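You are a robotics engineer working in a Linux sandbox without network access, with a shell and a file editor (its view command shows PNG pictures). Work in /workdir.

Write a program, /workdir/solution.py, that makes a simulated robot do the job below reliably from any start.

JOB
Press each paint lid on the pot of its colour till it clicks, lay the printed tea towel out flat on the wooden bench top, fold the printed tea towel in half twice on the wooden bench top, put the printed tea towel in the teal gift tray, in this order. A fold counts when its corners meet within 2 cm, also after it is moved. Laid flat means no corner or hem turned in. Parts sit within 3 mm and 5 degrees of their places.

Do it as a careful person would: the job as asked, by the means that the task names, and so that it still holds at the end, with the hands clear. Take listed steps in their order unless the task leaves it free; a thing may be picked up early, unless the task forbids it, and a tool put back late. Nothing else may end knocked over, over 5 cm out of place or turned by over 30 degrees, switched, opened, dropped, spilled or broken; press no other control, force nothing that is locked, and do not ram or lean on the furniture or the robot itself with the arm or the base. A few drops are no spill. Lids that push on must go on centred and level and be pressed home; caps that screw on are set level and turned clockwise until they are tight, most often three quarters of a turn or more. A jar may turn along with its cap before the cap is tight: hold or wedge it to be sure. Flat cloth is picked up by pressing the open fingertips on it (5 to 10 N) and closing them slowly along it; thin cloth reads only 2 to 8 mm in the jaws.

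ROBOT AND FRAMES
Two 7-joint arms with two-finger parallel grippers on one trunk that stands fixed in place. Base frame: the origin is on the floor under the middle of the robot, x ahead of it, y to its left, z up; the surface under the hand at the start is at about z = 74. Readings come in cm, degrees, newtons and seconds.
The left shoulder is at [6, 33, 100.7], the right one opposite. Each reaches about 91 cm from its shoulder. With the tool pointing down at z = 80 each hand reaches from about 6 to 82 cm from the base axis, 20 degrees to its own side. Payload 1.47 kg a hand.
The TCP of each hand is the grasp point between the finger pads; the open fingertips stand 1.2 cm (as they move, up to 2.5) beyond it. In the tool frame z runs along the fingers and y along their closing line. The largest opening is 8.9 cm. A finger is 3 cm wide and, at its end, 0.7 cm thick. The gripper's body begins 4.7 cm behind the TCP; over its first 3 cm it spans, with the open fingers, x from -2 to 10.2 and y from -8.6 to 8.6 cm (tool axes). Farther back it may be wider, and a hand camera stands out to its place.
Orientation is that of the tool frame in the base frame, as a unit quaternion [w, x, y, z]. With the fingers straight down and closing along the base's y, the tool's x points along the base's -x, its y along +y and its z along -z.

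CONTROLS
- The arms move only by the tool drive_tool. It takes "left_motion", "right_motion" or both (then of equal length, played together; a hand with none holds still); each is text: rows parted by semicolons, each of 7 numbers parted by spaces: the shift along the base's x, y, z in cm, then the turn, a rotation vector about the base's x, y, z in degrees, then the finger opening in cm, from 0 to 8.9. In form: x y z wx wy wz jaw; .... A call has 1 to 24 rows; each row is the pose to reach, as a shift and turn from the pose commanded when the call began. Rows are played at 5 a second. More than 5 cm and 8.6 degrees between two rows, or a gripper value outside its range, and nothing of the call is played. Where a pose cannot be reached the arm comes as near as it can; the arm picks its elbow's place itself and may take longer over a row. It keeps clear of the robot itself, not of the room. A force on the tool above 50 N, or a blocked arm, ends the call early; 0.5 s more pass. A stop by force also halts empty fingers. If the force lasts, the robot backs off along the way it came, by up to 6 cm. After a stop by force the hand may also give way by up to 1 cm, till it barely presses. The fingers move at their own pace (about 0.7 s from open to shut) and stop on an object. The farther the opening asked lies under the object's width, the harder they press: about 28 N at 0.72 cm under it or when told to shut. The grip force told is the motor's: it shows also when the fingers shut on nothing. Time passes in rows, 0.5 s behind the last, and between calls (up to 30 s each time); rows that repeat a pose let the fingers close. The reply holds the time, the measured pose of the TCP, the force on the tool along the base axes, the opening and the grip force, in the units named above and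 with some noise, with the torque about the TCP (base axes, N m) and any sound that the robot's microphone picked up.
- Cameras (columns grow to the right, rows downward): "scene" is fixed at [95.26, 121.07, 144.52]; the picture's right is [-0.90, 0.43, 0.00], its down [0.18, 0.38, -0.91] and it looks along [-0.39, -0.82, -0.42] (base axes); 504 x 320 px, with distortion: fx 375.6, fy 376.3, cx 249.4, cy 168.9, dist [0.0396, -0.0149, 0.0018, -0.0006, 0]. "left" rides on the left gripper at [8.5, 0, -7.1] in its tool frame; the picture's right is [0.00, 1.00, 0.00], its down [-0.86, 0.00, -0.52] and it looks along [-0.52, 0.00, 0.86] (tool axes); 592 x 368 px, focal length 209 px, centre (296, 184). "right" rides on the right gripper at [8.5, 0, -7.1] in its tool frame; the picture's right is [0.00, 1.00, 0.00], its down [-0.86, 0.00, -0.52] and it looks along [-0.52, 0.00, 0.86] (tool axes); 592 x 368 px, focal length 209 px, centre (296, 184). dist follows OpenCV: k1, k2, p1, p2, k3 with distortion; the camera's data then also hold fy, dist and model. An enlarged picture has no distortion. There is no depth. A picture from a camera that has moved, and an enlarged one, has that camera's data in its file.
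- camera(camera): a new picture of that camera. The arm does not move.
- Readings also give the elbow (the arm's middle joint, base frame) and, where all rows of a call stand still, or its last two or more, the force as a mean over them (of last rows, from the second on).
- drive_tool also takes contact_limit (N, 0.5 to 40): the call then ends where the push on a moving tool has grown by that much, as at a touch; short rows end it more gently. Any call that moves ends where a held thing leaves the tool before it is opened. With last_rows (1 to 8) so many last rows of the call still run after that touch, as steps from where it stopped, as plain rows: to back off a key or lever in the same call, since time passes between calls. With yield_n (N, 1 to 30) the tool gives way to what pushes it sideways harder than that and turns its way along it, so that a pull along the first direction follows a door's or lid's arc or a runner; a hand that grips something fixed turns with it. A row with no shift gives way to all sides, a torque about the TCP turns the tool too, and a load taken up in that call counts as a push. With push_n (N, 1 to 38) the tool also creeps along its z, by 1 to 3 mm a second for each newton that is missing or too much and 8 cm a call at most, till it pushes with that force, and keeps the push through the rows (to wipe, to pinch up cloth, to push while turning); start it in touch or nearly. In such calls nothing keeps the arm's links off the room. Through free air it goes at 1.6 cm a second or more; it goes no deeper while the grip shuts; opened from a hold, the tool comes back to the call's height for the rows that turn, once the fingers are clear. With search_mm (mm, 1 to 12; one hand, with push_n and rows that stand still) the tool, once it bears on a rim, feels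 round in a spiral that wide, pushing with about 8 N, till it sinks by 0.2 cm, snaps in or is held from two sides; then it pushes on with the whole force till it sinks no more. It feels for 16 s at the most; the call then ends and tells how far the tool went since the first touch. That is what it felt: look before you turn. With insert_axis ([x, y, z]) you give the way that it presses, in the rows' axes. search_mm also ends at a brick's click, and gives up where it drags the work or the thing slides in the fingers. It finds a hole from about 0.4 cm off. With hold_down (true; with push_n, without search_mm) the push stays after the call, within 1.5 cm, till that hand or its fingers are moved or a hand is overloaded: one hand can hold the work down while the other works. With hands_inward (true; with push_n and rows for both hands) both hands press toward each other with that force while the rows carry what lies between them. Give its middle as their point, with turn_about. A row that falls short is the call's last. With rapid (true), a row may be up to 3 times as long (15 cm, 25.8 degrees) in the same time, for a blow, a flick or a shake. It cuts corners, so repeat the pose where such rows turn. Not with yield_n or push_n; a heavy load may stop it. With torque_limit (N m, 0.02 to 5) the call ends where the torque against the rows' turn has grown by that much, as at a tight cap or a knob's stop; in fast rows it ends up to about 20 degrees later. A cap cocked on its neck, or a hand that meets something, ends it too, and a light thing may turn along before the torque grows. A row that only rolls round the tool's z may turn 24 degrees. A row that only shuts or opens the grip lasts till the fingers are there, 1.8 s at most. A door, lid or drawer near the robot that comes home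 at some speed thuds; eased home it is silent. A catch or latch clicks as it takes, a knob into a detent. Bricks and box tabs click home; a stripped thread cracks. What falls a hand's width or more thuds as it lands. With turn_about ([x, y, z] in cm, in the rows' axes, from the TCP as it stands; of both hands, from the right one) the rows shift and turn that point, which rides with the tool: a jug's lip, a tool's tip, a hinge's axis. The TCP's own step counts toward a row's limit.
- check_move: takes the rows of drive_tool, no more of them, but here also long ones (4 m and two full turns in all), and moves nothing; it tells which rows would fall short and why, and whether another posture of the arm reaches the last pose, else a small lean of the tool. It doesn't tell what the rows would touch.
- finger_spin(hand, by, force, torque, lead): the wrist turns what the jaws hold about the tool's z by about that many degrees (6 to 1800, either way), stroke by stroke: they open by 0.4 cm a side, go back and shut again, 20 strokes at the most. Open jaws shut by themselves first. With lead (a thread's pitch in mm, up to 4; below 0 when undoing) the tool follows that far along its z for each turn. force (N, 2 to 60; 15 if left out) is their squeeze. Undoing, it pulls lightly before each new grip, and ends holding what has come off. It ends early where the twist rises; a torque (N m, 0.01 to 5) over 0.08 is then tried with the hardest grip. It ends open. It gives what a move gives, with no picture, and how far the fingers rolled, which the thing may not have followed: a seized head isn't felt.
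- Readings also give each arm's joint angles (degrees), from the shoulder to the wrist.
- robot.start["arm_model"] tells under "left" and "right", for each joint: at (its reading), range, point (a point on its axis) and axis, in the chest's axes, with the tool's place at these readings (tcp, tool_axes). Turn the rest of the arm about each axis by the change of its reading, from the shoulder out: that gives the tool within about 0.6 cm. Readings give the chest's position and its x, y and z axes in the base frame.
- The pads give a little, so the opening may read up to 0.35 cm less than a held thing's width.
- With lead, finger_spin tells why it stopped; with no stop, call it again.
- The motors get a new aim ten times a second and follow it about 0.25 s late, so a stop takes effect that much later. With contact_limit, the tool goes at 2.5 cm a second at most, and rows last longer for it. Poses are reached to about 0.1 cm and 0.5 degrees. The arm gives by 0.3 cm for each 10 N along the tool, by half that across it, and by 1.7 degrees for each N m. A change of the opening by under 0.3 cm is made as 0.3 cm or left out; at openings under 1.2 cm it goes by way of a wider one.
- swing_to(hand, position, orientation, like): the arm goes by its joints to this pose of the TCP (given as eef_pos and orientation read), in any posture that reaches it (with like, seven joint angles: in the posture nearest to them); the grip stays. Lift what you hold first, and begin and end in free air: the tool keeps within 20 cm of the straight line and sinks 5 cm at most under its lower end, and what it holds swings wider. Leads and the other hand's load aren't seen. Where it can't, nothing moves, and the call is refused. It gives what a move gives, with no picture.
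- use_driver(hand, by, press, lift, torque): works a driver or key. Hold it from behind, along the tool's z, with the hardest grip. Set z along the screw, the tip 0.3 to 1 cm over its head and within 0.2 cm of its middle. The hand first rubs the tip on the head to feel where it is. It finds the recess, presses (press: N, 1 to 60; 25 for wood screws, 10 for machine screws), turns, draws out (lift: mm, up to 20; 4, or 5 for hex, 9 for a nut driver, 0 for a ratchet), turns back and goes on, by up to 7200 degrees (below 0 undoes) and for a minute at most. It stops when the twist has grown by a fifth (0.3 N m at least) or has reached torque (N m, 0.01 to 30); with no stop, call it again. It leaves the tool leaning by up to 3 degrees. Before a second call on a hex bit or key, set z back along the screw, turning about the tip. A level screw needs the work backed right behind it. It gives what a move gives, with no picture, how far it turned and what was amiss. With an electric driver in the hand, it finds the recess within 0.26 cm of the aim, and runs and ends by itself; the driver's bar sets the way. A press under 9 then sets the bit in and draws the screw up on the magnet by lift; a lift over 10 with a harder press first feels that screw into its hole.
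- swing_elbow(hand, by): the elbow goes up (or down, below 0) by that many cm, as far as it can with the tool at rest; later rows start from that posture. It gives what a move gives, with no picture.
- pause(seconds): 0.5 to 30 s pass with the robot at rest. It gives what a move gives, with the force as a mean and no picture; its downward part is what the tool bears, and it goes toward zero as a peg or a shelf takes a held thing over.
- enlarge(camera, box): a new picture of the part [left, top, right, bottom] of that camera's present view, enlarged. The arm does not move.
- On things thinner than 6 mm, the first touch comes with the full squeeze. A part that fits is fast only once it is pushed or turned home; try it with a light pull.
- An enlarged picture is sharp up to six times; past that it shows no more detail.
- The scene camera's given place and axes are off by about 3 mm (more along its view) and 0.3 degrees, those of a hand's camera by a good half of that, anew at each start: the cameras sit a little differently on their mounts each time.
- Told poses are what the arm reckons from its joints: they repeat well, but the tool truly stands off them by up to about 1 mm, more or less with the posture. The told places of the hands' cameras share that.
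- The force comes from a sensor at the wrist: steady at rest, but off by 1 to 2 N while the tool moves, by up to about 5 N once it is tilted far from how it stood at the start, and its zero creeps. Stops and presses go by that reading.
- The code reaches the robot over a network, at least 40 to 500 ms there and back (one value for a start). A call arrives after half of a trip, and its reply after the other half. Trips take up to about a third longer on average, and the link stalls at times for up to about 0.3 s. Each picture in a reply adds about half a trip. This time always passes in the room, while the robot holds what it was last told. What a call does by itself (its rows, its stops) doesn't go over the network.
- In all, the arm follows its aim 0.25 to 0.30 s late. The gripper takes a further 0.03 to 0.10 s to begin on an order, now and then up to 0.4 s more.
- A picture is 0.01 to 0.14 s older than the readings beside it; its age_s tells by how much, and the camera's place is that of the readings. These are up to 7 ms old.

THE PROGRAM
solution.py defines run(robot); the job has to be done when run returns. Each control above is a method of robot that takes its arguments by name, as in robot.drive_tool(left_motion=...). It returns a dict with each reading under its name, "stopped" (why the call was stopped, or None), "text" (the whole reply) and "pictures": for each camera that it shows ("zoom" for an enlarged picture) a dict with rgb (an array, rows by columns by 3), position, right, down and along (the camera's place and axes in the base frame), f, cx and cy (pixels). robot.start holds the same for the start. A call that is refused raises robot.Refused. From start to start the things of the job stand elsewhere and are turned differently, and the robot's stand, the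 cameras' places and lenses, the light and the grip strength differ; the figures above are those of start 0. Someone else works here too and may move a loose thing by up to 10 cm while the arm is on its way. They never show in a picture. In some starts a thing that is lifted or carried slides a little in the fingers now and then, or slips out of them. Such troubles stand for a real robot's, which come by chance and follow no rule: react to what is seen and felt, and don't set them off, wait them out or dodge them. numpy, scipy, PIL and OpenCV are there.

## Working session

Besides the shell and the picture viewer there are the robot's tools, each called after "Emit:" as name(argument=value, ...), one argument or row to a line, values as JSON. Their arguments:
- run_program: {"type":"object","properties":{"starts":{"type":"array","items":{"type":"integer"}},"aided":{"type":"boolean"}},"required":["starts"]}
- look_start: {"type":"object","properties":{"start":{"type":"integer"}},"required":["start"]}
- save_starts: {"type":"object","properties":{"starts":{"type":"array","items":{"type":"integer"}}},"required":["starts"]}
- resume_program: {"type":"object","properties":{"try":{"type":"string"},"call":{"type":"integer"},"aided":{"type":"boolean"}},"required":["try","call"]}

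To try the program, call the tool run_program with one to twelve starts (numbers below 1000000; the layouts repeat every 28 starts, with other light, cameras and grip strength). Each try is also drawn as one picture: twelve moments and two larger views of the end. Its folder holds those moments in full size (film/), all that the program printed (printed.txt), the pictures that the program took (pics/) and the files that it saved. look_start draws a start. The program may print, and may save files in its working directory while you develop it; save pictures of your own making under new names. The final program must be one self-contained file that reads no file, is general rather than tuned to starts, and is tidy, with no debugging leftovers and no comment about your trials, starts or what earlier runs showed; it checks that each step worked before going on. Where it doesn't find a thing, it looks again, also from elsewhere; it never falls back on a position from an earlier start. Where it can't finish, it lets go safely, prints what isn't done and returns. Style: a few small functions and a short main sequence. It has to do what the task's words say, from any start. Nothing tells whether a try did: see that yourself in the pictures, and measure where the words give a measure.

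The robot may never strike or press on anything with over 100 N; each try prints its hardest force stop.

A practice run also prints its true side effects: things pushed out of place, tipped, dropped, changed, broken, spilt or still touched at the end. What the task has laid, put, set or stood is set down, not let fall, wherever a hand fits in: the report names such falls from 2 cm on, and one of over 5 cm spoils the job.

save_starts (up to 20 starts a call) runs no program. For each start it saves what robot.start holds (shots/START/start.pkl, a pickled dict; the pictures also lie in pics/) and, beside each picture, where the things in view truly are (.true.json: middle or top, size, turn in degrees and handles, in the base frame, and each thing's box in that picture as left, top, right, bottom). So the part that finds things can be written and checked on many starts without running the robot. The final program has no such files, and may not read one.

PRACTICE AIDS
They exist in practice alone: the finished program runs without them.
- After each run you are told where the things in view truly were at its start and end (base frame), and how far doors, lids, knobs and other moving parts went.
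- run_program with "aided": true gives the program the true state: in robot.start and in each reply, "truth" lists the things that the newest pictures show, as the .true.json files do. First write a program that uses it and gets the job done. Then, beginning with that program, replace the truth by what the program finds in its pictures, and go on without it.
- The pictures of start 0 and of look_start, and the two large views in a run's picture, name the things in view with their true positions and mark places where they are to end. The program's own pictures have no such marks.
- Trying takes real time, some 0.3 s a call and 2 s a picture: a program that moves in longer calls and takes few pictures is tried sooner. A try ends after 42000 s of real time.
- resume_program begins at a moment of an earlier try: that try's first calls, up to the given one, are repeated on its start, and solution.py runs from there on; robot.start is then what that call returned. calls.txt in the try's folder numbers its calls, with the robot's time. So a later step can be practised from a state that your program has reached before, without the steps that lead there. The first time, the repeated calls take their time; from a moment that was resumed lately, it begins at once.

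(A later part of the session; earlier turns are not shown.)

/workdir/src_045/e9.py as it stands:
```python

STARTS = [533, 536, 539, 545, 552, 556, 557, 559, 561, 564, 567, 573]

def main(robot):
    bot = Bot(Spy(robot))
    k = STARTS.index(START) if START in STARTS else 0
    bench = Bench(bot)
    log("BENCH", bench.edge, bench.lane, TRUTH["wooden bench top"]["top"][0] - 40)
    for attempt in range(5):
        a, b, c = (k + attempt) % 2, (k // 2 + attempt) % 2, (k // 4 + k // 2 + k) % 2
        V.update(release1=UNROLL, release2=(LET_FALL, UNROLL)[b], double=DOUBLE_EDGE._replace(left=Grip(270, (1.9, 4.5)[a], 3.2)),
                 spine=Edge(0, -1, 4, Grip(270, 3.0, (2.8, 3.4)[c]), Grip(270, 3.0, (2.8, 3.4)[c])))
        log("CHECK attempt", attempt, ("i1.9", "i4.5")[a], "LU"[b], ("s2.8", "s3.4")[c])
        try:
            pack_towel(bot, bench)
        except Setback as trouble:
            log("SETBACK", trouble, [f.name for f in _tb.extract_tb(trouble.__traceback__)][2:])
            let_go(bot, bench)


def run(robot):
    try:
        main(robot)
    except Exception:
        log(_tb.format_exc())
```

```bash
cd /workdir; sed -n 215,275p src/cloth.py; echo ------; cat src/clothsee.py; echo -----; cat src/e9.py
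```

```text
    raise Setback("the fingers did not get the towel")


def take_corner(bot, bench, hand, corner, depth, yaw):
    bite = Bite(corner.xy + corner.short * INSET + corner.long * depth, -corner.long, nearest_turn(heading(corner.short), yaw, 180))
    held = bench.has_room(bite, depth + GAP) and pinch(bot, bench, {hand: bite}, depth + GAP, LAYER)
    zoom(bot, [hand], "corner")
    return held


def drop_end(bot, hand):
    carry(bot, over(hand, bot.pose(hand), 2.5, bot.pose(hand)[3]), step=3)
    bot.play({hand: [[0, 0, rise, 0, 0, 0, 3.5] for rise in (0, 3, 7)]})


def fetch(bot, bench):
    """The left hand brings the towel into the lane. Returns the right hand's view of it and where it was let go."""
    for offset in (8, -12, 24):
        carry(bot, over("left", bench.tray + (15, offset), 30, 270) | over("right", (bench.edge + 22, bench.lane - 32), 30, 90))
        scene = bench.see("left", height=2)
        if len(grip_spots(bench, scene, "left")):
            break
    take_anywhere(bot, bench, scene, "left", scene.points().mean(0) + (10, 10))
    end = vec(bench.edge + 50, bench.lane + 22)
    carry(bot, over("left", bot.pose("left")[:2] - (4, 4), 36), over("left", (bench.edge + 5, bench.lane + 2), 46))
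    carry(bot, over("left", end, 8), step=3.5)
    drop_end(bot, "left")
    carry(bot, bench.post | over("right", (bench.edge + 20, bench.lane + 3), 23, 90), jaw=OPEN)
    bot.relax("right")
    scene = bench.see("right")
    log("FETCHED", TW())
    return scene, end


def trail(bot, bench, scene, away_from):
    """The right hand drags the towel up over the bench's edge, so that a corner comes last. Returns how far it went."""
    start, end = vec(bench.edge - 5, min(bench.lane + 10, 0)), vec(bench.edge + 57, bench.lane - 13)
    take_anywhere(bot, bench, scene, "right", away_from)
    carry(bot, over("right", bot.pose("right"), 15), over("right", (bench.edge + 13, bench.lane), 50), over("right", start, 58))
    carry(bot, over("right", start, 44), over("right", (start + end) / 2, 20), over("right", end, 8), over("right", end - (17, 9), 17), step=4.2)
    bot.relax("right")
    return start, end


def take_tip(bot, bench, start, end):
    """The left hand takes the trailing corner, if that is far enough from the right one. Returns how far."""
    for depth in BITES:
        carry(bot, over("left", start + (17, 0), 23, 270), jaw=OPEN)
        scene = bench.see("left", start + (17, -7), 22)
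        if scene.area() < 10:
            return 0
        tip = scene.farthest(start - end)
        inward = unit(scene.points()[norm(scene.points() - tip) < 8].mean(0) - tip)
        seen = [c for c in scene.corners() if norm(c.xy - tip) < 4]
        log("TIP", depth, norm(tip - end), [(np.round(c.xy, 1).tolist(), round(c.flaw, 2)) for c in scene.corners(1)], bot.width("right"), DIST(bot.pose("right")), DIST(vec(*tip, TOP)))
        if norm(tip - end) < 42:
            return 0
        if take_corner(bot, bench, "left", seen[0] if seen else Corner(tip - right_of(inward) * INSET, inward, right_of(inward), 1), depth, 240):
            return norm(tip - end)
    return 0

------


LONG, SHORT = 48.0, 35.0
STARS = np.array([(2.67 + 10.67 * i, 3.5 + 7 * j) for i in range(2) for j in range(2)])
HEARTS = np.array([(8, 7), (8, 14), (18.67, 7)])
TRAY_SIZE, TRAY_HEIGHT = vec(22.5, 30), 3.5
BENCH_AREA = (10, -70), (105, 75)
Corner = collections.namedtuple("Corner", "xy long short flaw")


def largest(mask, weight=None):
    """The connected part of the mask that holds the most weight."""
    parts, count = ndi.label(mask)
    totals = ndi.sum(mask if weight is None else weight, parts, range(1, count + 1))
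    return parts == 1 + np.argmax(totals) if count and max(totals) > 0 else mask & False


def flooded(rgb, inside, outside):
    """The inside, grown up to the sharpest edges that part it from the outside."""
    return cv2.watershed(np.uint8(rgb), np.int32(np.where(inside, 2, outside))) == 2


def shades(rgb):
    return np.moveaxis(np.log(cv2.GaussianBlur(np.float32(rgb), (0, 0), 0.8) + 5), -1, 0)


def wood_colour(pic):
    """Warmth (red over blue) and blue of the bench top, which is the warmest large thing in the picture."""
    r, g, b = shades(pic["rgb"])
    brown = (r > 4.3) & (abs(r - b - 0.35) < 0.3) & (abs(r - g - 0.63 * (r - b)) < 0.05)
    if not brown.any():
        raise Setback("the bench is not to be seen")
    wood = brown & (r - b > np.percentile((r - b)[brown], 80) - 0.12)
    return np.median((r - b)[wood]), np.median(b[wood])


class Scene(Plan):
    """Wood, tray and towel as one picture shows them on the level z; plain is the weight of cloth that shows no print."""

    def __init__(self, pic, z=TOP, area=BENCH_AREA, cell=0.2, plain=0.0):
        super().__init__(pic, z, *area, cell)
        r, g, b = shades(self.rgb)
        warmth, blue = wood_colour(pic)
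        self.clear = self.seen & (np.maximum(r, b) > 4.3)
        self.wood = self.clear & (r - b > warmth - 0.15) & (r - g < 0.45)
        self.teal = self.seen & (g - r > 0.35) & (b - g < 0.3)
        stars = self.clear & (b - g > 0.2) & (b - r > 0.3) & (g - r < 1.3 * (b - g))
        hearts = self.clear & (r - g > 0.4) & (r - g > 2.8 * (g - b))
        blue = np.median(b[self.wood]) if self.wood.mean() > 0.1 else blue
        paleness = np.where(self.clear & (r - b < warmth - 0.1) & (g - r < 0.2), (warmth - r + b).clip(max=0.4) + b - blue, 0)
        pale, marks = paleness > (0.58 if plain else 0.8), stars | hearts
        sure = ndi.binary_closing(pale | marks, iterations=2)
        cloth = ndi.binary_opening(sure | flooded(self.rgb, sure, paleness < 0.25) & (paleness > 0.45), iterations=2)
        self.printed = pale & ndi.maximum_filter(marks, int(5 / cell))
        self.cloth = ndi.binary_fill_holes(largest(cloth, self.printed + plain * pale))
        self.stars, self.hearts = self.middles(self.clear & (b - g > 0.12) & (b - r > 0.18)), self.middles(hearts)

    def middles(self, marks):
        _, _, stats, middles = cv2.connectedComponentsWithStats(np.uint8(marks & self.cloth))
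        return self.low + self.cell * middles[1:, ::-1][stats[1:, -1] * self.cell ** 2 > 1.3]

    def area(self):
        return self.cloth.sum() * self.cell ** 2

    def points(self):
        if self.area() < 4:
            raise Setback("the towel is not to be seen")
        return self.xy[self.cloth]

    def farthest(self, direction):
        return self.points()[np.argmax(self.points() @ direction)]

    def axis(self, near):
        """The way of the outline's sides that is nearest to this one."""
        return toward(nearest_turn(cv2.minAreaRect(np.float32(self.points()))[2], heading(near), 90))

    def at(self, mask, xy):
        return ndi.map_coordinates(mask, ((np.atleast_2d(xy) - self.low) / self.cell).T, order=0)

    def cover(self, xy, radius):
        return (self.cloth | self.printed)[norm(self.xy - xy) < radius].mean()

    def corner(self, u, v, near=None):
        """The corner of the outline between the sides that face u and v."""
        points = self.points()
        points = points[norm(points - (self.farthest(u + v) if near is None else near)) < 3.5]
        return u * np.percentile(points @ u, 98) + v * np.percentile(points @ v, 98)

    def ends(self, across, side=-1):
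        """The left and right end of the side that runs this way and faces to its left (-1) or right (1)."""
        return np.array([self.corner(side * right_of(across), SIDE[h] * across) for h in HANDS])

    def frames(self):
        """For each star, taken as a corner star, the corner that the print implies and the ways of its long and short edge."""
        for star, heart, turn in itertools.product(self.stars, self.hearts, (1, -1)):
            if 5.2 < norm(heart - star) < 7.4:
                angle = heading(heart - star) - turn * heading(HEARTS[0] - STARS[0])
                axes = np.array([toward(angle), toward(angle + 90 * turn)])
                pairs = [(due, min(seen - star, key=lambda mark: norm(mark - due)))
                         for marks, seen in ((STARS[1:], self.stars), (HEARTS, self.hearts)) for due in (marks - STARS[0]) @ axes]
                angle += np.mean([nearest_turn(heading(mark) - heading(due), 0) for due, mark in pairs if norm(mark - due) < 1.7])
                axes = np.array([toward(angle), toward(angle + 90 * turn)])
                yield star - STARS[0] @ axes, axes

    def flaw(self, xy, axes):
        """How much the outline differs from a square corner here; the tip weighs most."""
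        spots = np.mgrid[-3:5:0.25, -3:5:0.25].reshape(2, -1).T
        depth, places = spots.min(1), xy + spots @ axes
        wrong = np.where(depth > 0, ~self.at(self.cloth, places), self.at(self.cloth | ~self.seen, places))
        return np.sum(wrong * (abs(depth) > 0.6) / (1 + norm(spots) / 2)) / 16

    def corners(self, limit=0.25):
        """The towel's own corners that lie open on the bench."""
        found = []
        for c in sorted((Corner(xy, *axes, self.flaw(xy, axes)) for xy, axes in self.frames()), key=lambda c: c.flaw):
            if c.flaw < limit and all(norm(c.xy - f.xy) > 6 for f in found):
                found.append(c._replace(xy=self.corner(-c.long, -c.short, c.xy)))
        return found

    def tips(self):
        """The four ends of the outline's diagonals, in order round it."""
        return np.array([self.farthest(toward(heading(self.axis((1, 0))) + a)) for a in (45, 135, 225, 315)])

    def lies_flat(self):
        """Whether the whole print shows, with full sides and a margin beyond each corner star."""
        if len(self.stars) < 25 or self.area() < LONG * SHORT:
            return False
        sides = list(zip(self.tips(), np.roll(self.tips(), -1, 0), (LONG, SHORT, LONG, SHORT)))
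        gaps = ndi.distance_transform_edt(~self.cloth) * self.cell
        return all(norm(a - b) > full - 2 and self.at(gaps, np.linspace(a, b)).max() < 1.6 and norm(self.stars - a).min() > 2.8 for a, b, full in sides)
-----

ORDER = [0, 1, 2, 3]


def layers():
    return np.array(TRUTH["printed tea towel"]["own_corners"])[ORDER]


def note(bot, hand, tag):
    bot.look(hand, (166, 100, 426, 262))
    c = layers()
    r = (c - (*c[:3, :2].mean(0), 74)) * (1, -1, 1)
    log("STATE %-8s" % tag, " ".join("(%4.1f %4.1f %4.1f)" % tuple(p) for p in r), "xy %.1f" % norm((c[:, None] - c)[..., :2]).max(), "at", c[:3, :2].mean(0), bot.width(hand))


def hover(bot, hand, yaw=180):
    carry(bot, over(hand, layers().mean(0)[:2] + 4 * toward(yaw), 8, yaw), jaw=OPEN)


def drag(bot, hand, pin, inward, yaw, jaws, base, force):
    def at(jaw):
        slope = step / (jaw + FINGER)
        return advance(pose(pin + inward * jaw / 2, TOP + base + step / 2, yaw, inward * np.degrees(slope)), TIP - tip_length(jaw))
    step = LAYER
    carry(bot, *({hand: raised(at(jaws[0]), z)} for z in (6, 3, 1.5)), jaw=jaws[0])
    unloaded, now = bot.wrench(hand), at(jaws[0])
    carry(bot, {hand: now}, step=0.4)
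    for jaw, ahead in zip(jaws, jaws[1:]):
        for _ in range(5):
            press, excess = finger_loads(bot, hand, unloaded, inward * (jaw + FINGER))
            log("LOAD", jaw, vec(press, excess, step, base))
            if press - abs(excess) > 0.5 * force:
                break
            tilt = 0.07 * np.clip(excess / press, -1, 1) if press > 3 else 0
            step += tilt
            base += np.clip((press - force) / 20, -force / 25, 0.6) - tilt / 2
            bot.play({hand: [[*motion(now, at(jaw)), jaw]]})
            now = at(jaw)
        bot.play({hand: [[*motion(now, at(ahead)), ahead]]})
        now = at(ahead)
        log("AFTER", vec(*finger_loads(bot, hand, unloaded, inward * (ahead + FINGER))))


def draw_out(bot, hand, out, side, yaw):
    c = layers()[:, :2]
    outline, top = (c[:3] @ out).max(), c[3] @ out
    log("DEFICIT", outline - top)
    if outline - top < 0.9:
        return
    xy = out * (outline - 0.55) + side * ((c @ side).min() - 1.5)
    gap = outline - top + 0.9
    drag(bot, hand, xy, -out, yaw, np.linspace(gap, 1.25, max(2, int((gap - 1.25) / 0.45) + 1)), 0.45, 10)
    note(bot, hand, "drawn")
    bot.play({hand: [[0, 0, rise, 0, 0, 0, 1.25] for rise in (0.7, 2, 5)]})


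def REPAIR(bot, bench, scene):
    along = scene.axis(X)
    out = right_of(along)
    for way, side, yaw in ((out, along, 180), (along, out, 90)):
        c = layers()[:, :2]
        if norm(c[:, None] - c).max() > 1.6 and (c[:3] @ way).max() - c[3] @ way > 1.2:
            draw_out(bot, "right", way, side, heading(along) + yaw)
            hover(bot, "right")
            note(bot, "right", "after")
            log("REPAIRED", TW())
    return scene


STARTS = [580, 584, 585, 587, 589, 592, 595, 601, 608, 612, 613, 615]


def main(robot):
    bot = Bot(Spy(robot))
    k = STARTS.index(START) if START in STARTS else 0
    bench = Bench(bot)
    log("BENCH", bench.edge, bench.lane, TRUTH["wooden bench top"]["top"][0] - 40)
    for attempt in range(5):
        a, b = (k + attempt) % 2, (k // 2 + attempt) % 2
        V.update(fourfold=FOURFOLD_EDGE._replace(right=Grip(90, INSET, (3.3, 3.9)[a])), force4=(8, 13)[a], chase=(b, 1), beyond1=((-0.2, 0.7), (-0.3, 0.3))[b])
        log("CHECK attempt", attempt, ("d3.3", "d3.9 bal")[a], ("open", "chase")[b])
        try:
            scene = flatten(bot, bench)
            c = np.array(TRUTH["printed tea towel"]["own_corners"])[:, :2]
            ORDER[:] = [int(np.argmax((c - c.mean(0)) @ v)) for v in ((1, -1), (-1, -1), (-1, 1), (1, 1))]
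            pack_towel(bot, bench, scene)
        except Setback as trouble:
            log("SETBACK", trouble, [f.name for f in _tb.extract_tb(trouble.__traceback__)][2:])
            let_go(bot, bench)


def run(robot):
    try:
        main(robot)
    except Exception:
        log(_tb.format_exc())
```

```bash
cd /workdir; cat src/base.py src/geom.py src/dev.py src/devcloth.py
```

```text
import collections
import contextlib
import itertools

import cv2
import numpy as np
from scipy import ndimage as ndi
from scipy.spatial.transform import Rotation as Rot

HANDS = ("left", "right")
OTHER = {"left": "right", "right": "left"}
SIDE = {"left": 1.0, "right": -1.0}
SHOULDER = {"left": np.array([6.0, 33.0, 100.7]), "right": np.array([6.0, -33.0, 100.7])}
OPEN = 8.9
TOP = 74.0
TIP = 2.45
STRAIGHT = 23.0
DOWN = Rot.from_matrix(np.diag([-1.0, 1.0, -1.0]))


def vec(*a):
    return np.array(a, float)


def norm(v):
    return np.linalg.norm(v, axis=-1)


def unit(v):
    return v / max(norm(v), 1e-9)


def heading(v):
    return np.degrees(np.arctan2(v[1], v[0]))


def toward(angle):
    return vec(np.cos(np.radians(angle)), np.sin(np.radians(angle)))


def right_of(v):
    return vec(v[1], -v[0])


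def nearest_turn(angle, near, period=360):
    return near + (angle - near + period / 2) % period - period / 2


def tip_length(jaw):
    """How far the fingertips stand beyond the TCP at this opening."""
    return np.sqrt(5.5 ** 2 - (jaw / 2 - 0.9) ** 2) - 3.0


def pose(xy, z, yaw=180.0, lean=(0.0, 0.0)):
    """Fingertip place, turn about the tool and the lean of the fingers (degrees toward base x and y)."""
    return vec(xy[0], xy[1], z, yaw, lean[0], lean[1])


def rotation(p):
    return Rot.from_rotvec([p[5], -p[4], 0], degrees=True) * Rot.from_euler("z", p[3], degrees=True) * DOWN


def pointing(p):
    tilt = np.radians(norm(p[4:]))
    return vec(*(unit(p[4:]) * np.sin(tilt)), -np.cos(tilt))


def advance(p, distance):
    return p + vec(*(distance * pointing(p)), 0, 0, 0)


def tcp(p):
    return advance(p, -TIP)[:3]


def stretch(hand, p):
    """Distance from shoulder to wrist; the straight arm spans 64.9 cm."""
    z = pointing(p)
    v = p[:3] - (24.7 + TIP) * z - SHOULDER[hand]
    return np.hypot(v @ z, norm(v - (v @ z) * z) - 7.6)


def reachable(hand, p, limit=62.5):
    """The pose, leaning toward or away from the shoulder as far as it takes to reach it."""
    p = p.copy()
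    out = p[:2] - SHOULDER[hand][:2]
    p[4:] -= unit(out) * max(0, 19 - norm(out) - 0.5 * (p[2] - TOP)) / 0.3
    for _ in range(40):
        if stretch(hand, p) > limit:
            p[4:] += 2 * unit(out)
    return p


def motion(a, b):
    """Shift of the TCP and rotation vector that lead from one pose to another."""
    return vec(*(tcp(b) - tcp(a)), *(rotation(b) * rotation(a).inv()).as_rotvec(degrees=True))


def subdivided(paths, step, turn):
    """The hands' paths in equally many short steps."""
    dense = {h: path[:1] for h, path in paths.items()}
    for legs in zip(*(zip(path, path[1:]) for path in paths.values())):
        n = int(max(max(norm(b[:3] - a[:3]) / step, norm(tcp(b) - tcp(a)) / 4.7, norm(b[3:] - a[3:]) / turn) for a, b in legs)) + 1
        while max(norm(motion(p, p + (b - a) / n)[3:]) for a, b in legs for p in (a, b - (b - a) / n)) > turn + 0.4:
            n += 1
        for h, (a, b) in zip(paths, legs):
            dense[h] += list(np.linspace(a, b, n + 1)[1:])
    return dense


class Setback(Exception):
    """A step did not work; the scene has to be looked at again."""


class Bot:
    def __init__(self, robot):
        self.robot = robot
        self.state = robot.start
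        self.gains = {h: white_balance(robot.start["pictures"][h]) for h in HANDS}
        self.jaw = {h: min(OPEN, robot.start[h + "_width"]) if robot.start[h + "_finger_force"] < 3 else 0.0 for h in HANDS}

    def pose(self, h):
        w, x, y, z = self.state[h + "_orientation"]
        turn = Rot.from_quat([x, y, z, w])
        z = turn.apply([0, 0, 1])
        lean = unit(z[:2]) * np.degrees(np.arccos(np.clip(-z[2], -1, 1)))
        ahead = (Rot.from_rotvec([lean[1], -lean[0], 0], degrees=True).inv() * turn).apply([-1, 0, 0])
        tip = vec(*self.state[h + "_eef_pos"]) + TIP * z
        wound = 180 + SIDE[h] * self.state[h + "_joint angles"][6] + heading(tip - SHOULDER[h])
        return pose(tip, tip[2], nearest_turn(heading(ahead), wound), lean)

    def force(self, h):
        return vec(*self.state[h + "_wrist_force"])

    def wrench(self, h):
        return vec(*self.force(h), *self.state[h + "_ft_torque"])

    def width(self, h):
        return self.state[h + "_width"]

    def heard(self, *sounds):
        return any(s in line for line in self.state["text"].splitlines() if line.startswith("heard") for s in sounds)

    def play(self, rows, **options):
        text = {h + "_motion": "; ".join(" ".join("%.3f" % v for v in r) for r in rs) for h, rs in rows.items()}
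        self.state = self.robot.drive_tool(**text, **options)
        self.jaw.update({h: rs[-1][6] for h, rs in rows.items()})
        return self.state

    def follow(self, paths, jaw=None, step=4.5, turn=8.0, **options):
        """Moves the hands together through their lists of poses, and goes on where an elbow was only late in making way."""
        ahead = subdivided({h: [self.pose(h), *path] for h, path in paths.items()}, step, turn)
        jaws = self.jaw | (jaw if isinstance(jaw, dict) else {} if jaw is None else dict.fromkeys(paths, jaw))
        delays = 0
        while len(next(iter(ahead.values()))) > 1:
            if self.play({h: [[*motion(ps[0], p), jaws[h]] for p in ps[1:25]] for h, ps in ahead.items()}, **options)["stopped"]:
                break
            if not self.misses({h: ps[:25][-1] for h, ps in ahead.items()}):
                ahead = {h: ps[24:] for h, ps in ahead.items()}
            elif "would meet" in self.state["text"] and delays < 3:
                for h in ahead if "robot's body" in self.state["text"] else ():
                    self.lift_elbow(h)
                done = np.argmin(sum(norm(np.array(ps[:-1][:24])[:, :3] - self.pose(h)[:3]) for h, ps in ahead.items()))
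                ahead = subdivided({h: [self.pose(h), *ps[done + 1:]] for h, ps in ahead.items()}, step, turn)
                delays += 1
            else:
                break
        return self.state

    def misses(self, poses):
        return any(norm(self.pose(h)[:3] - p[:3]) > 2.5 for h, p in poses.items())

    def go(self, h, *poses, **kw):
        return self.follow({h: poses}, **kw)

    def settle(self, h, goal):
        for _ in range(4):
            if norm(self.pose(h)[:2] - goal[:2]) > 0.04:
                self.go(h, goal)

    def shift(self, h, by, **kw):
        return self.go(h, self.pose(h) + vec(*by, 0, 0, 0), **kw)

    def fingers(self, hands, *jaws, **options):
        return self.play({h: [[0, 0, 0, 0, 0, 0, j] for j in jaws] for h in hands}, **options)

    def relax(self, h):
        """Brings the elbow up; in free air also back, if it has bent through the straight posture or wound round the shoulder."""
        joints = vec(*self.state[h + "_joint angles"])
        like = joints + max(0, STRAIGHT - joints[3]) * vec(0, -1.1, 0, 2, 0, -0.9, 0)
        turn = heading(self.pose(h)[:2] - SHOULDER[h][:2])
        wrist = SIDE[h] * (self.pose(h)[3] - 180 - turn)
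        if abs(joints[2]) > 100 or abs(wrist - joints[6]) > 30:
            like[[0, 1, 2, 4, 6]] = -SIDE[h] * turn, like[1] * np.cos(np.radians(joints[2])), 0, 0, wrist
        with contextlib.suppress(self.robot.Refused):
            if any(like != joints) and self.pose(h)[2] > TOP + 7:
                log("RELAX", h, joints)
                self.state = self.robot.swing_to(hand=h, position=self.state[h + "_eef_pos"], orientation=self.state[h + "_orientation"], like=like.tolist())
        self.lift_elbow(h)

    def lift_elbow(self, h):
        with contextlib.suppress(self.robot.Refused):
            self.state = self.robot.swing_elbow(hand=h, by=15)

    def look(self, cam, box=None):
        if box is None:
            pic = self.robot.camera(camera=cam)["pictures"][cam]
        else:
            pic = self.robot.enlarge(camera=cam, box=list(box))["pictures"]["zoom"]
        return pic | {"rgb": np.uint8(np.minimum(pic["rgb"] * self.gains.get(cam, 1.0), 255))}


def project(pic, points):
    d = np.asarray(points, float) - pic["position"]
    depth = np.maximum(d @ pic["along"], 1e-3)
    return np.stack([pic["cx"] + pic["f"] * (d @ pic["right"]) / depth,
                     pic["cy"] + pic["f"] * (d @ pic["down"]) / depth], -1) - 0.5


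def locate(pic, pixels, z):
    """Where the rays of these pixels meet the level plane at height z."""
    px = np.asarray(pixels, float) + 0.5
    ray = (pic["along"] + (px[..., :1] - pic["cx"]) / pic["f"] * pic["right"]
           + (px[..., 1:] - pic["cy"]) / pic["f"] * pic["down"])
    return pic["position"] + ray * (z - pic["position"][2]) / np.minimum(ray[..., 2:], -1e-3)


def sample(image, pixels):
    px = np.float32(pixels)
    return cv2.remap(image, px[..., 0], px[..., 1], cv2.INTER_LINEAR)


def lab(rgb):
    return cv2.cvtColor(np.float32(rgb) / 255, cv2.COLOR_RGB2Lab)


class Plan:
    """A picture redrawn as seen from above on the level z; rows run along x, columns along y."""

    def __init__(self, pic, z, low, high, cell):
        self.low, self.cell = np.asarray(low, float), cell
        x, y = np.meshgrid(*(np.arange(a, b, cell) for a, b in zip(low, high)), indexing="ij")
        self.xy = np.dstack([x, y])
        px = project(pic, np.dstack([x, y, np.full(x.shape, z)]))
        self.rgb = sample(np.float32(pic["rgb"]), px)
        self.seen = sample(np.ones(pic["rgb"].shape[:2], np.float32), px) > 0.99

    def around(self, image, radius):
        """The image's values at this distance from each cell, in 16 directions."""
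        shifts = [toward(a) * radius / self.cell for a in np.arange(16) * 22.5]
        return np.array([cv2.warpAffine(image, np.float32([[1, 0, -v], [0, 1, -u]]), image.shape[1::-1]) for u, v in shifts])

    def peaks(self, score, least, apart):
        """Cells where the score peaks, the best one last."""
        top = (score == ndi.maximum_filter(score, int(2 * apart / self.cell))) & (score > least)
        return sorted(zip(*np.nonzero(top)), key=lambda i: score[i])


def white_balance(pic):
    """Gains that give the bench top, which fills most of the picture, its usual colour."""
    plan = Plan(pic, TOP, (35, -50), (85, 25), 0.5)
    wood = plan.rgb[plan.seen & (plan.rgb[..., 0] > np.maximum(plan.rgb[..., 1], 70))] + 5
    gains = vec(1.26, 1, 0.84) / np.median(wood / wood[:, 1:2], 0) if len(wood) else np.ones(3)
    return gains / gains.min()


def maximise(score, guess, spread, rounds=12, count=300):
    """Cross-entropy search; score rates a whole array of candidates at once."""
    random = np.random.default_rng(0)
    best, cover = np.asarray(guess, float), np.diag(np.square(spread, dtype=float))
    for _ in range(rounds):
        tries = np.vstack([best, random.multivariate_normal(best, cover, count)])
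        elite = tries[np.argsort(-score(tries))[:count // 8]]
        cover = 0.3 * cover + 0.7 * np.cov(elite.T)
        best = elite[0]
    return best


import os as _os, time as _time, json as _json, traceback as _tb
try:
    START = int(_os.getcwd().split("start")[-1].split("_")[0])
except ValueError:
    START = -1
TRUTH = {}
CAP = [3400]


def log(*a):
    a = [np.round(x, 2).tolist() if isinstance(x, (np.ndarray, float, np.floating)) else x for x in a]
    if START < 0:
        print(*a)
        return
    with open("log.txt", "a") as f:
        print(*a, file=f)


class Spy:
    """Logs every call."""
    def __init__(self, robot):
        self._r = robot
        self.start = robot.start
        self.n = 0
        self.k = 0
        self.t0 = _time.time()
        TRUTH.update({t["name"]: t for t in robot.start.get("truth", [])})
        self.Refused = robot.Refused

    def __getattr__(self, name):
        f = getattr(self._r, name)

        def call(**kw):
            if _time.time() - self.t0 > CAP[0]:
                raise TimeoutError("cap")
            try:
                rep = f(**kw)
            except Exception as e:
                log("EXC", name, kw, repr(e))
                raise
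            self.n += 1
            TRUTH.update({t["name"]: t for t in rep.get("truth", [])})
            head = "#%d [%.0f]" % (self.n, _time.time() - self.t0)
            if name in ("camera", "enlarge"):
                tw = {t["name"]: t for t in rep.get("truth", [])}.get("printed tea towel", {})
                log(head, "PIC", self.k, *kw.values(), tw.get("own_corners", ""), tw.get("lies_open", ""), tw.get("top_z", ""))
                if "truth" in rep:
                    _json.dump(rep["truth"], open("truth%03d.json" % self.k, "w"))
                self.k += 1
            elif "time_s" in rep:
                b = Bot.__new__(Bot); b.state = rep
                hs = [h for h in HANDS if h + "_motion" in kw or kw.get("hand") == h]
                known = ("eef_pos", "orientation", "wrist_force", "ft_torque", "width", "finger_force", "joint angles", "elbow", "mean force", "joints allow")
                extra = [l for l in rep["text"].split("\n") if not l.startswith(("chest", "time_s", "stopped")) and not any(k in l.split(":")[0] for k in known)]
                log(head, "t=%.1f" % rep["time_s"], "" if name == "drive_tool" else name,
                    *["%s n=%d %s F%s w%.2f j7=%d |" % (h[0], kw.get(h + "_motion", "").count(";") + 1, np.round(b.pose(h), 2).tolist(), b.force(h).tolist(), b.width(h), rep[h + "_joint angles"][6]) for h in hs],
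                    {k: v for k, v in kw.items() if "motion" not in k} or "", (rep["stopped"] or "")[:160], extra or "")
            return rep
        return call


def resumed(robot, folder):
    """A bot for a resumed try, with the white balance of that try's first pictures."""
    pics = {}
    for h in HANDS:
        p = _json.load(open("/workdir/runs/%s/pics/000_%s.json" % (folder, h)))
        pics[h] = {k: np.array(v, float) if k in ("position", "right", "down", "along") else v for k, v in p.items()}
        pics[h]["rgb"] = cv2.imread("/workdir/runs/%s/pics/000_%s.png" % (folder, h))[:, :, ::-1].copy()
    spy = Spy(robot)
    spy.start = dict(robot.start, pictures=pics)
    return Bot(spy)


V = {"beyond1": (-0.2, 0.7), "beyond2": 0.45, "along2": 0.7, "aside1": 0.0, "iron": 3.5, "force4": 8, "chase": (1, 1)}


def TW():
    t = TRUTH.get("printed tea towel", {})
    if "own_corners" not in t:
        return ""
    c = np.array(t["own_corners"])
    return "TW " + " ".join("(%.1f %.1f %.1f)" % (p[0], p[1], p[2] - 74) for p in c) + " xy %.1f xyz %.1f open %s top %.1f" % (
        norm((c[:, None] - c)[..., :2]).max(), norm(c[:, None] - c).max(), t.get("lies_open"), t["top_z"] - 74)


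def DIST(p):
    return norm(np.array(TRUTH.get("printed tea towel", {}).get("own_corners", [[0, 0, 0]])) - p[:3]).round(1)


def zoom(bot, hands, tag):
    for h in hands:
        bot.look(h, (166, 130, 426, 292))
    log("Z_" + tag, *[bot.width(h) for h in hands])


def GOOD_ENOUGH(turn):
    return turn >= 3 and TRUTH.get("printed tea towel", {}).get("lies_open", 0) >= 0.93


def LATE(bot):
    if _time.time() - getattr(bot.robot, "t0", 1e18) > CAP[0] - 900:
        raise TimeoutError("late")


def GROSS():
    c = np.array(TRUTH.get("printed tea towel", {}).get("own_corners", np.zeros((4, 3))))[:, :2]
    c = c[np.argsort(-c[:, 1])]
    if max(norm(c[0] - c[1]), norm(c[2] - c[3])) > 3.5:
        raise Setback("gross fold 1")


def GROSS2():
    c = np.array(TRUTH.get("printed tea towel", {}).get("own_corners", np.zeros((4, 3))))[:, :2]
    if norm(c[:, None] - c).max() > 4.5:
        raise Setback("gross fold 2")
```

```bash
cd /workdir; for d in runs/047_*; do echo "== $d"; grep -E "^[0-9. ]*(BEHIND|HELD|ENDS 4)" $d/log.txt | cut -c1-110 | awk '/ENDS 4/{p=3} p>0{print; p--}'; done; head -c 600 runs/047_start587/log.txt; cat tools/f3.py; cat tools/zz.py tools/im.py
```

```text
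== runs/047_start580
ENDS 4 0 [34.15, -18.1] [59.62, -15.95] TW (59.7 -14.3 0.9) (58.0 -16.2 0.1) (57.8 -14.6 2.2) (58.9 -14.2 0.1)
BEHIND 0.14
HELD False 0.36 0.24 [36.35, -9.21, 80.11] [57.3, -7.75, 80.21] TW (58.2 -13.8 1.7) (56.3 -7.9 6.1) (57.5 -7.7
ENDS 4 0.4 [34.29, -17.17] [58.97, -14.82] TW (59.0 -13.7 0.5) (57.1 -14.4 0.1) (58.3 -14.4 1.8) (58.3 -13.7 0
BEHIND 0.21
HELD False 0.36 0.32 [36.65, -8.12, 80.14] [56.48, -6.47, 80.07] TW (57.6 -6.5 5.8) (55.9 -6.6 6.5) (57.3 -6.3
ENDS 4 0.8 [34.47, -19.13] [58.04, -15.54] TW (58.4 -12.6 1.4) (57.3 -14.6 0.6) (58.2 -15.1 2.2) (58.1 -13.8 0
BEHIND 0.28
HELD False 0.52 0.43 [36.46, -9.73, 80.07] [55.08, -7.19, 80.08] TW (57.0 -6.9 6.6) (55.4 -7.2 6.7) (56.7 -6.7
== runs/047_start584
ENDS 4 0 [35.36, -18.54] [60.14, -14.56] TW (59.0 -14.5 0.1) (58.8 -13.4 0.6) (59.8 -14.6 1.1) (58.1 -14.2 0.3
BEHIND 0.19
HELD False 0.28 0.28 [36.78, -9.41, 79.83] [57.1, -6.3, 79.9] TW (57.7 -14.2 0.2) (57.4 -6.3 7.1) (57.7 -6.3 8
ENDS 4 0.4 [35.46, -18.0] [59.83, -13.81] TW (58.5 -14.0 0.1) (58.6 -12.8 0.6) (59.4 -13.7 1.3) (57.7 -13.2 0.
BEHIND 0.0
HELD True 0.32 0.56 [36.95, -8.55, 79.69] [56.45, -5.24, 79.78] TW (56.3 -5.5 5.5) (57.2 -5.2 8.5) (57.2 -5.3 
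== runs/047_start585
ENDS 4 0 [40.63, -18.56] [65.65, -14.65] TW (64.7 -14.5 0.1) (65.3 -13.9 1.4) (64.4 -14.9 0.9) (63.3 -14.5 0.4
BEHIND 0.25
HELD False 0.28 0.28 [42.16, -9.59, 80.07] [62.52, -6.59, 79.81] TW (64.4 -13.7 0.4) (63.7 -6.5 7.5) (62.6 -6.
ENDS 4 0.4 [40.57, -18.34] [65.7, -14.22] TW (64.6 -13.8 0.1) (65.2 -14.2 1.3) (64.1 -14.7 1.1) (63.0 -14.1 0.
BEHIND 0.0
HELD True 0.36 0.28 [42.2, -9.14, 79.87] [62.73, -5.98, 80.19] TW (62.8 -6.3 6.1) (63.6 -5.9 8.8) (62.8 -6.1 8
== runs/047_start587
ENDS 4 0 [39.36, -18.37] [64.3, -14.68] TW (62.9 -15.2 0.2) (62.7 -14.0 1.2) (64.1 -14.7 1.7) (63.1 -14.9 1.2)
BEHIND 0.0
HELD True 0.31 0.43 [40.99, -9.14, 79.63] [61.23, -6.39, 79.74] TW (60.7 -6.7 5.6) (60.6 -6.4 7.9) (61.9 -6.5 
ENDS 4 0 [34.28, -18.33] [58.7, -16.8] TW (58.6 -16.6 1.2) (58.4 -16.5 0.1) (58.4 -16.2 0.6) (58.6 -16.9 0.8) 
BEHIND 0.15
HELD False 0.4 0.37 [36.55, -9.62, 80.16] [56.63, -8.71, 80.18] TW (57.5 -8.6 9.0) (56.0 -16.4 0.1) (57.4 -8.8
ENDS 4 0.4 [35.14, -18.27] [58.49, -16.16] TW (58.4 -15.5 2.8) (57.0 -16.4 0.1) (57.9 -15.5 0.9) (57.7 -16.0 1
BEHIND 0.15
HELD False 0.4 0.43 [37.45, -9.33, 80.12] [56.03, -7.74, 80.21] TW (57.2 -7.6 9.2) (55.6 -15.9 0.4) (56.7 -7.9
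ENDS 4 0.8 [35.01, -18.56] [58.56, -16.34] TW (58.6 -15.6 3.2) (57.0 -16.6 0.1) (57.8 -15.5 0.8) (57.8 -16.3 1
BEHIND 0.0
HELD True 0.4 0.84 [37.4, -9.44, 80.17] [56.02, -7.79, 80.21] TW (57.9 -8.0 9.7) (56.0 -8.2 5.7) (57.2 -8.1 6.
== runs/047_start589
ENDS 4 0 [40.84, -16.94] [65.83, -15.12] TW (64.9 -15.1 0.1) (63.9 -14.8 1.2) (65.4 -14.8 1.4) (64.3 -15.0 0.9
BEHIND 0.17
HELD False 0.43 0.31 [43.0, -8.21, 80.2] [63.62, -7.07, 79.92] TW (63.5 -14.6 2.1) (63.2 -7.1 7.8) (64.3 -7.1 
ENDS 4 0.4 [40.99, -16.8] [65.73, -14.83] TW (64.6 -14.3 0.1) (64.0 -14.9 1.3) (65.3 -14.7 1.4) (64.1 -13.9 0.
BEHIND 0.0
HELD True 0.48 0.36 [43.3, -7.92, 80.21] [63.48, -6.37, 80.24] TW (63.7 -6.5 6.0) (63.3 -6.3 8.9) (64.3 -6.4 8
== runs/047_start592
ENDS 4 0 [36.78, -18.65] [61.71, -14.83] TW (60.3 -14.2 0.1) (60.2 -13.8 2.8) (60.7 -14.4 0.3) (60.9 -14.1 0.2
BEHIND 0.16
HELD False 0.31 1.04 [38.25, -9.37, 79.63] [58.6, -6.52, 79.81] TW (58.3 -14.5 0.6) (58.9 -6.1 8.4) (60.9 -5.9
ENDS 4 0.4 [36.9, -18.6] [63.24, -13.83] TW (60.1 -14.8 0.6) (60.8 -13.2 2.3) (63.1 -13.5 0.2) (60.2 -15.0 1.0
BEHIND 0.05
HELD True 0.39 0.31 [38.46, -8.99, 79.56] [59.78, -5.46, 79.62] TW (58.2 -14.8 0.4) (58.4 -5.6 8.4) (60.1 -5.4
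== runs/047_start595
ENDS 4 0 [37.2, -32.54] [61.59, -31.08] TW (60.6 -29.2 0.2) (61.1 -28.8 0.8) (61.0 -31.3 0.1) (60.0 -29.2 0.3)
BEHIND 0.12
HELD False 0.35 0.29 [39.62, -23.81, 80.03] [59.44, -22.7, 80.12] TW (60.7 -28.4 0.5) (58.3 -17.7 0.7) (60.3 -
ENDS 4 0.4 [36.8, -31.22] [61.46, -29.88] TW (60.8 -28.5 0.3) (55.7 -19.3 0.5) (60.9 -29.7 0.1) (60.2 -28.5 0.
BEHIND 0.2
HELD False 0.4 0.29 [39.43, -22.44, 80.04] [59.6, -21.67, 80.14] TW (60.5 -27.9 1.0) (57.2 -18.0 0.6) (60.4 -2
ENDS 4 0.8 [37.57, -31.83] [61.8, -29.38] TW (60.9 -28.3 0.5) (60.5 -28.7 1.7) (61.0 -29.1 0.2) (60.5 -28.3 0.
BEHIND 0.0
HELD True 0.99 0.77 [40.02, -22.64, 80.1] [59.19, -20.85, 80.11] TW (59.4 -20.9 6.4) (59.5 -20.9 9.0) (59.9 -2
ENDS 4 0 [37.51, -33.92] [60.9, -26.21] TW (60.4 -26.2 1.3) (59.8 -25.9 0.4) (60.2 -26.0 0.1) (60.3 -25.7 1.5)
BEHIND 0.25
HELD False 0.33 0.33 [38.28, -26.77, 78.95] [57.05, -19.66, 79.44] TW (58.2 -19.3 8.2) (57.4 -19.6 6.8) (60.0 
ENDS 4 0.4 [37.91, -33.55] [60.99, -25.78] TW (60.8 -25.7 1.1) (59.9 -25.0 0.4) (60.2 -24.8 0.1) (60.5 -25.7 1
BEHIND 0.23
HELD False 0.33 0.79 [38.78, -25.9, 78.65] [57.15, -19.02, 79.49] TW (58.3 -19.0 6.6) (57.5 -19.2 5.5) (60.0 -
ENDS 4 0.8 [38.53, -33.48] [60.61, -24.92] TW (60.4 -24.5 1.5) (59.0 -24.1 0.2) (60.2 -24.5 0.1) (60.5 -24.5 1
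HELD False 0.4 0.64 [40.01, -27.77, 76.48] [56.98, -19.6, 78.01] TW (58.4 -19.3 6.2) (57.4 -19.7 4.7) (58.1 -1
== runs/047_start601
ENDS 4 0 [33.52, -19.66] [57.76, -15.94] TW (57.1 -15.1 0.8) (56.8 -14.9 0.1) (57.4 -14.3 0.6) (57.1 -16.4 0.5
BEHIND 0.12
HELD False 0.4 0.32 [34.9, -10.63, 79.81] [54.63, -7.97, 79.67] TW (55.8 -7.7 8.0) (54.3 -15.3 0.1) (54.9 -14.
ENDS 4 0.4 [33.43, -19.43] [57.03, -15.61] TW (57.3 -15.2 2.7) (56.0 -16.3 0.1) (56.6 -15.7 0.6) (57.0 -14.7 0
BEHIND 0.18
HELD False 0.4 1.16 [34.99, -10.06, 79.69] [53.84, -7.25, 79.88] TW (55.2 -6.7 9.9) (53.6 -15.7 0.1) (54.4 -15
ENDS 4 0.8 [33.24, -20.22] [57.33, -15.89] TW (57.4 -15.2 1.6) (55.5 -15.5 0.1) (56.4 -15.0 0.5) (56.8 -16.1 0
BEHIND 0.0
HELD True 0.4 1.28 [35.08, -10.55, 79.81] [54.01, -7.42, 79.93] TW (55.6 -7.1 9.5) (53.6 -8.0 5.5) (54.7 -7.8 
== runs/047_start608
ENDS 4 0 [35.32, -18.88] [59.99, -14.71] TW (59.6 -14.8 0.5) (59.0 -14.0 1.0) (58.9 -15.2 0.9) (59.1 -14.3 0.8
BEHIND 0.0
HELD True 0.33 0.33 [36.79, -9.87, 80.07] [56.77, -6.6, 79.93] TW (57.9 -6.5 5.8) (57.6 -6.4 7.7) (57.1 -6.6 7
== runs/047_start612
ENDS 4 0 [34.64, -18.21] [59.96, -15.37] TW (59.8 -13.1 1.1) (58.6 -15.7 0.3) (58.5 -14.5 1.8) (59.0 -13.2 0.5
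BEHIND 0.14
HELD False 0.35 0.27 [36.56, -9.21, 79.76] [57.18, -6.9, 79.75] TW (58.7 -13.0 1.2) (55.9 -7.1 6.9) (56.9 -6.9
ENDS 4 0.4 [34.92, -18.75] [59.84, -15.15] TW (59.4 -12.7 0.5) (57.7 -14.7 0.1) (58.6 -14.5 1.6) (58.5 -12.9 0
BEHIND 0.08
HELD False 0.31 0.27 [36.64, -9.5, 79.74] [56.74, -6.68, 79.78] TW (57.9 -12.3 1.3) (55.5 -6.9 6.9) (56.7 -6.6
ENDS 4 0.8 [34.93, -19.17] [59.39, -14.43] TW (58.8 -12.0 0.3) (57.4 -14.0 0.1) (58.5 -13.7 1.6) (57.9 -12.4 0
BEHIND 0.13
HELD False 0.31 0.35 [36.36, -9.71, 79.74] [55.9, -5.94, 79.91] TW (57.0 -12.3 1.5) (55.3 -6.2 6.2) (56.6 -5.7
== runs/047_start613
ENDS 4 0 [38.99, -18.84] [62.82, -14.37] TW (62.0 -14.1 0.1) (62.1 -13.1 0.7) (62.8 -14.4 0.9) (61.8 -13.8 0.5
BEHIND 0.24
HELD False 0.27 0.32 [40.44, -10.06, 80.5] [59.68, -6.42, 80.22] TW (62.2 -13.0 0.1) (60.8 -6.2 7.7) (60.6 -6.
ENDS 4 0.4 [39.11, -17.76] [62.88, -13.41] TW (62.3 -13.1 0.1) (62.3 -12.7 1.8) (62.5 -13.9 1.7) (61.6 -12.9 1
BEHIND 0.0
HELD True 0.32 0.53 [40.65, -8.54, 80.11] [59.67, -5.26, 80.11] TW (60.4 -5.4 5.8) (60.7 -5.0 9.0) (60.6 -5.2 
== runs/047_start615
#1 [5] t=5.2  l n=23 [48.01, 24.96, 116.04, 180.23, 0.11, 0.11] F[-0.1, -0.1, -0.2] w8.87 j7=10 |   
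#2 [6] PIC 0 left [[80.6, 41.1, 74.1], [73.2, 41.6, 74.1], [76.7, 36.9, 74.8], [79.0, 40.8, 75.2]] 0.21 80.3
TRAYSEEN [45.17, 27.12] [29.95, 22.99] 86.19 [45.1, 26.6, 74.4] -93.0
BENCH 31.8 -11.88 32.3
CHECK attempt 0 d3.9 bal chase
#3 [10] t=11.1  l n=24 [47.97, 27.91, 115.97, 180.0, 0.0, 0.11] F[-0.1, -0.5, -0.1] w8.87 j7=7 | r n=24 [53.69, -19.07, 109.0, 169.45, -0.1, 0.12] F[0.0, 0.0, 0.2] w8.87 j7=23 |   
#4 [12] t=13.8  l n=10 [48.01, 29.14, 115.98, 180.0, 0.0, 0.11] F[-0.2, -0.5, -0.1] w# f3.py RUN [starts] : corners by layer (L1..L4) in the towel's frame (toward hems, toward open selvedge), per stage
import sys,re,glob,numpy as np
def tw(l): return np.array([list(map(float,t.split())) for t in re.findall(r'\(([-\d. ]+)\)',l.split('TW')[1].split('xy')[0])])
def f(v): return '('+' '.join('%4.1f'%x for x in v)+')'
run=sys.argv[1]; KEYS=tuple(sys.argv[3].split(',')) if len(sys.argv)>3 else ('LOOSE','SWEPT','HUNG','CORNERS 1')
for d in sorted(glob.glob(f'/workdir/runs/{run}_start*'),key=lambda d:int(d.split('start')[1])):
    if len(sys.argv)>2 and sys.argv[2]!='-' and d.split('start')[1] not in sys.argv[2].split(','): continue
    L=open(d+'/log.txt').read().split('\n')
    var=[l for l in L if l.startswith('VARIANT')]
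    print('==',d.split('start')[1],[l for l in L if l.startswith('TAG')][:1],re.findall(r'\[(\d+)\]',[l for l in L if l.startswith('#')][-1])[0],'s')
    o=None; tray=False; pend=[]
    for i,l in enumerate(L):
        if l.startswith('VIEW_flat'):
            o=None; tray=False; pend=[]
            if l.split()[2]=='True':
                c=tw(l); m=c.mean(0); o=[int(np.argmax((c-m)[:,:2]@v)) for v in ((1,-1),(-1,-1),(-1,1),(1,1))]
                pend=['flat%s z'%l.split()[1]+f(c[o,2])]
        if o is None: continue
        if l.startswith('HELD'): pend.append('%s%s/%s'%(l.split()[1][0],*l.split()[2:4]))
        if l.startswith(('SETBACK','Traceback','CHECK')): print('   ',*pend,l[:150]); pend=[]
        if l.startswith('HUNG'): tray=True
        if l.startswith(KEYS) and 'TW (' in l:
            c=tw(l)[o]; D=np.linalg.norm((c[:,None]-c)[...,:2],axis=-1)
            if D[0,3]>25 and D[1,2]>25:
                print('   ',*pend,'F1 R'+f((c[0]-c[1])[:2]*(1,-1))+' L'+f((c[3]-c[2])[:2])+' z'+f(c[:,2])); pend=[]
            else:
                r=c-np.r_[c[:,:2].mean(0),0.4*tray]; r=r[:,[1,0,2]] if tray else r*(1,-1,1)
                if l.startswith('HUNG'): r[:,2]-=r[:,2].min()
                print('    %-6s'%l.split()[0],' '.join(f(p) for p in r),'xy %.1f 3d %.1f'%(D.max(),np.linalg.norm(c[:,None]-c,axis=-1).max()),*pend); pend=[]
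# zz.py RUN_startS cols scale [first [last]] : all zoom pictures
import sys,glob; sys.path.insert(0,'/workdir/tools')
from common import *
fs=sorted(glob.glob('/workdir/runs/%s/pics/*zoom.png'%sys.argv[1]))[slice(*(list(map(int,sys.argv[4:6]))+[None,None])[:2])]
mont([cv2.imread(f) for f in fs],int(sys.argv[2]),'/workdir/tmp/a.png',[f.split('/')[-1][:-9] for f in fs],float(sys.argv[3]))
# im.py cols scale RUN_startS:callnum,callnum[@l,t,r,b] ... -> tmp/a.png
import sys,glob; sys.path.insert(0,'/workdir/tools')
from common import *
ims=[];lab=[]
for a in sys.argv[3:]:
    a,*box=a.split('@'); d,ns=a.split(':')
    for n in ns.split(','):
        f=glob.glob(f'/workdir/runs/{d}/pics/{int(n):03d}_*.png')[0]
        im=cv2.imread(f)
        if box:
            l,t,r,b=map(int,box[0].split(',')); im=im[t:b,l:r]
        ims.append(im); lab.append(d[4:]+':'+n)
h=max(i.shape[0] for i in ims); w=max(i.shape[1] for i in ims)
ims=[cv2.resize(i,(w,h)) for i in ims]
mont(ims,int(sys.argv[1]),'/workdir/tmp/a.png',lab,float(sys.argv[2]))
```

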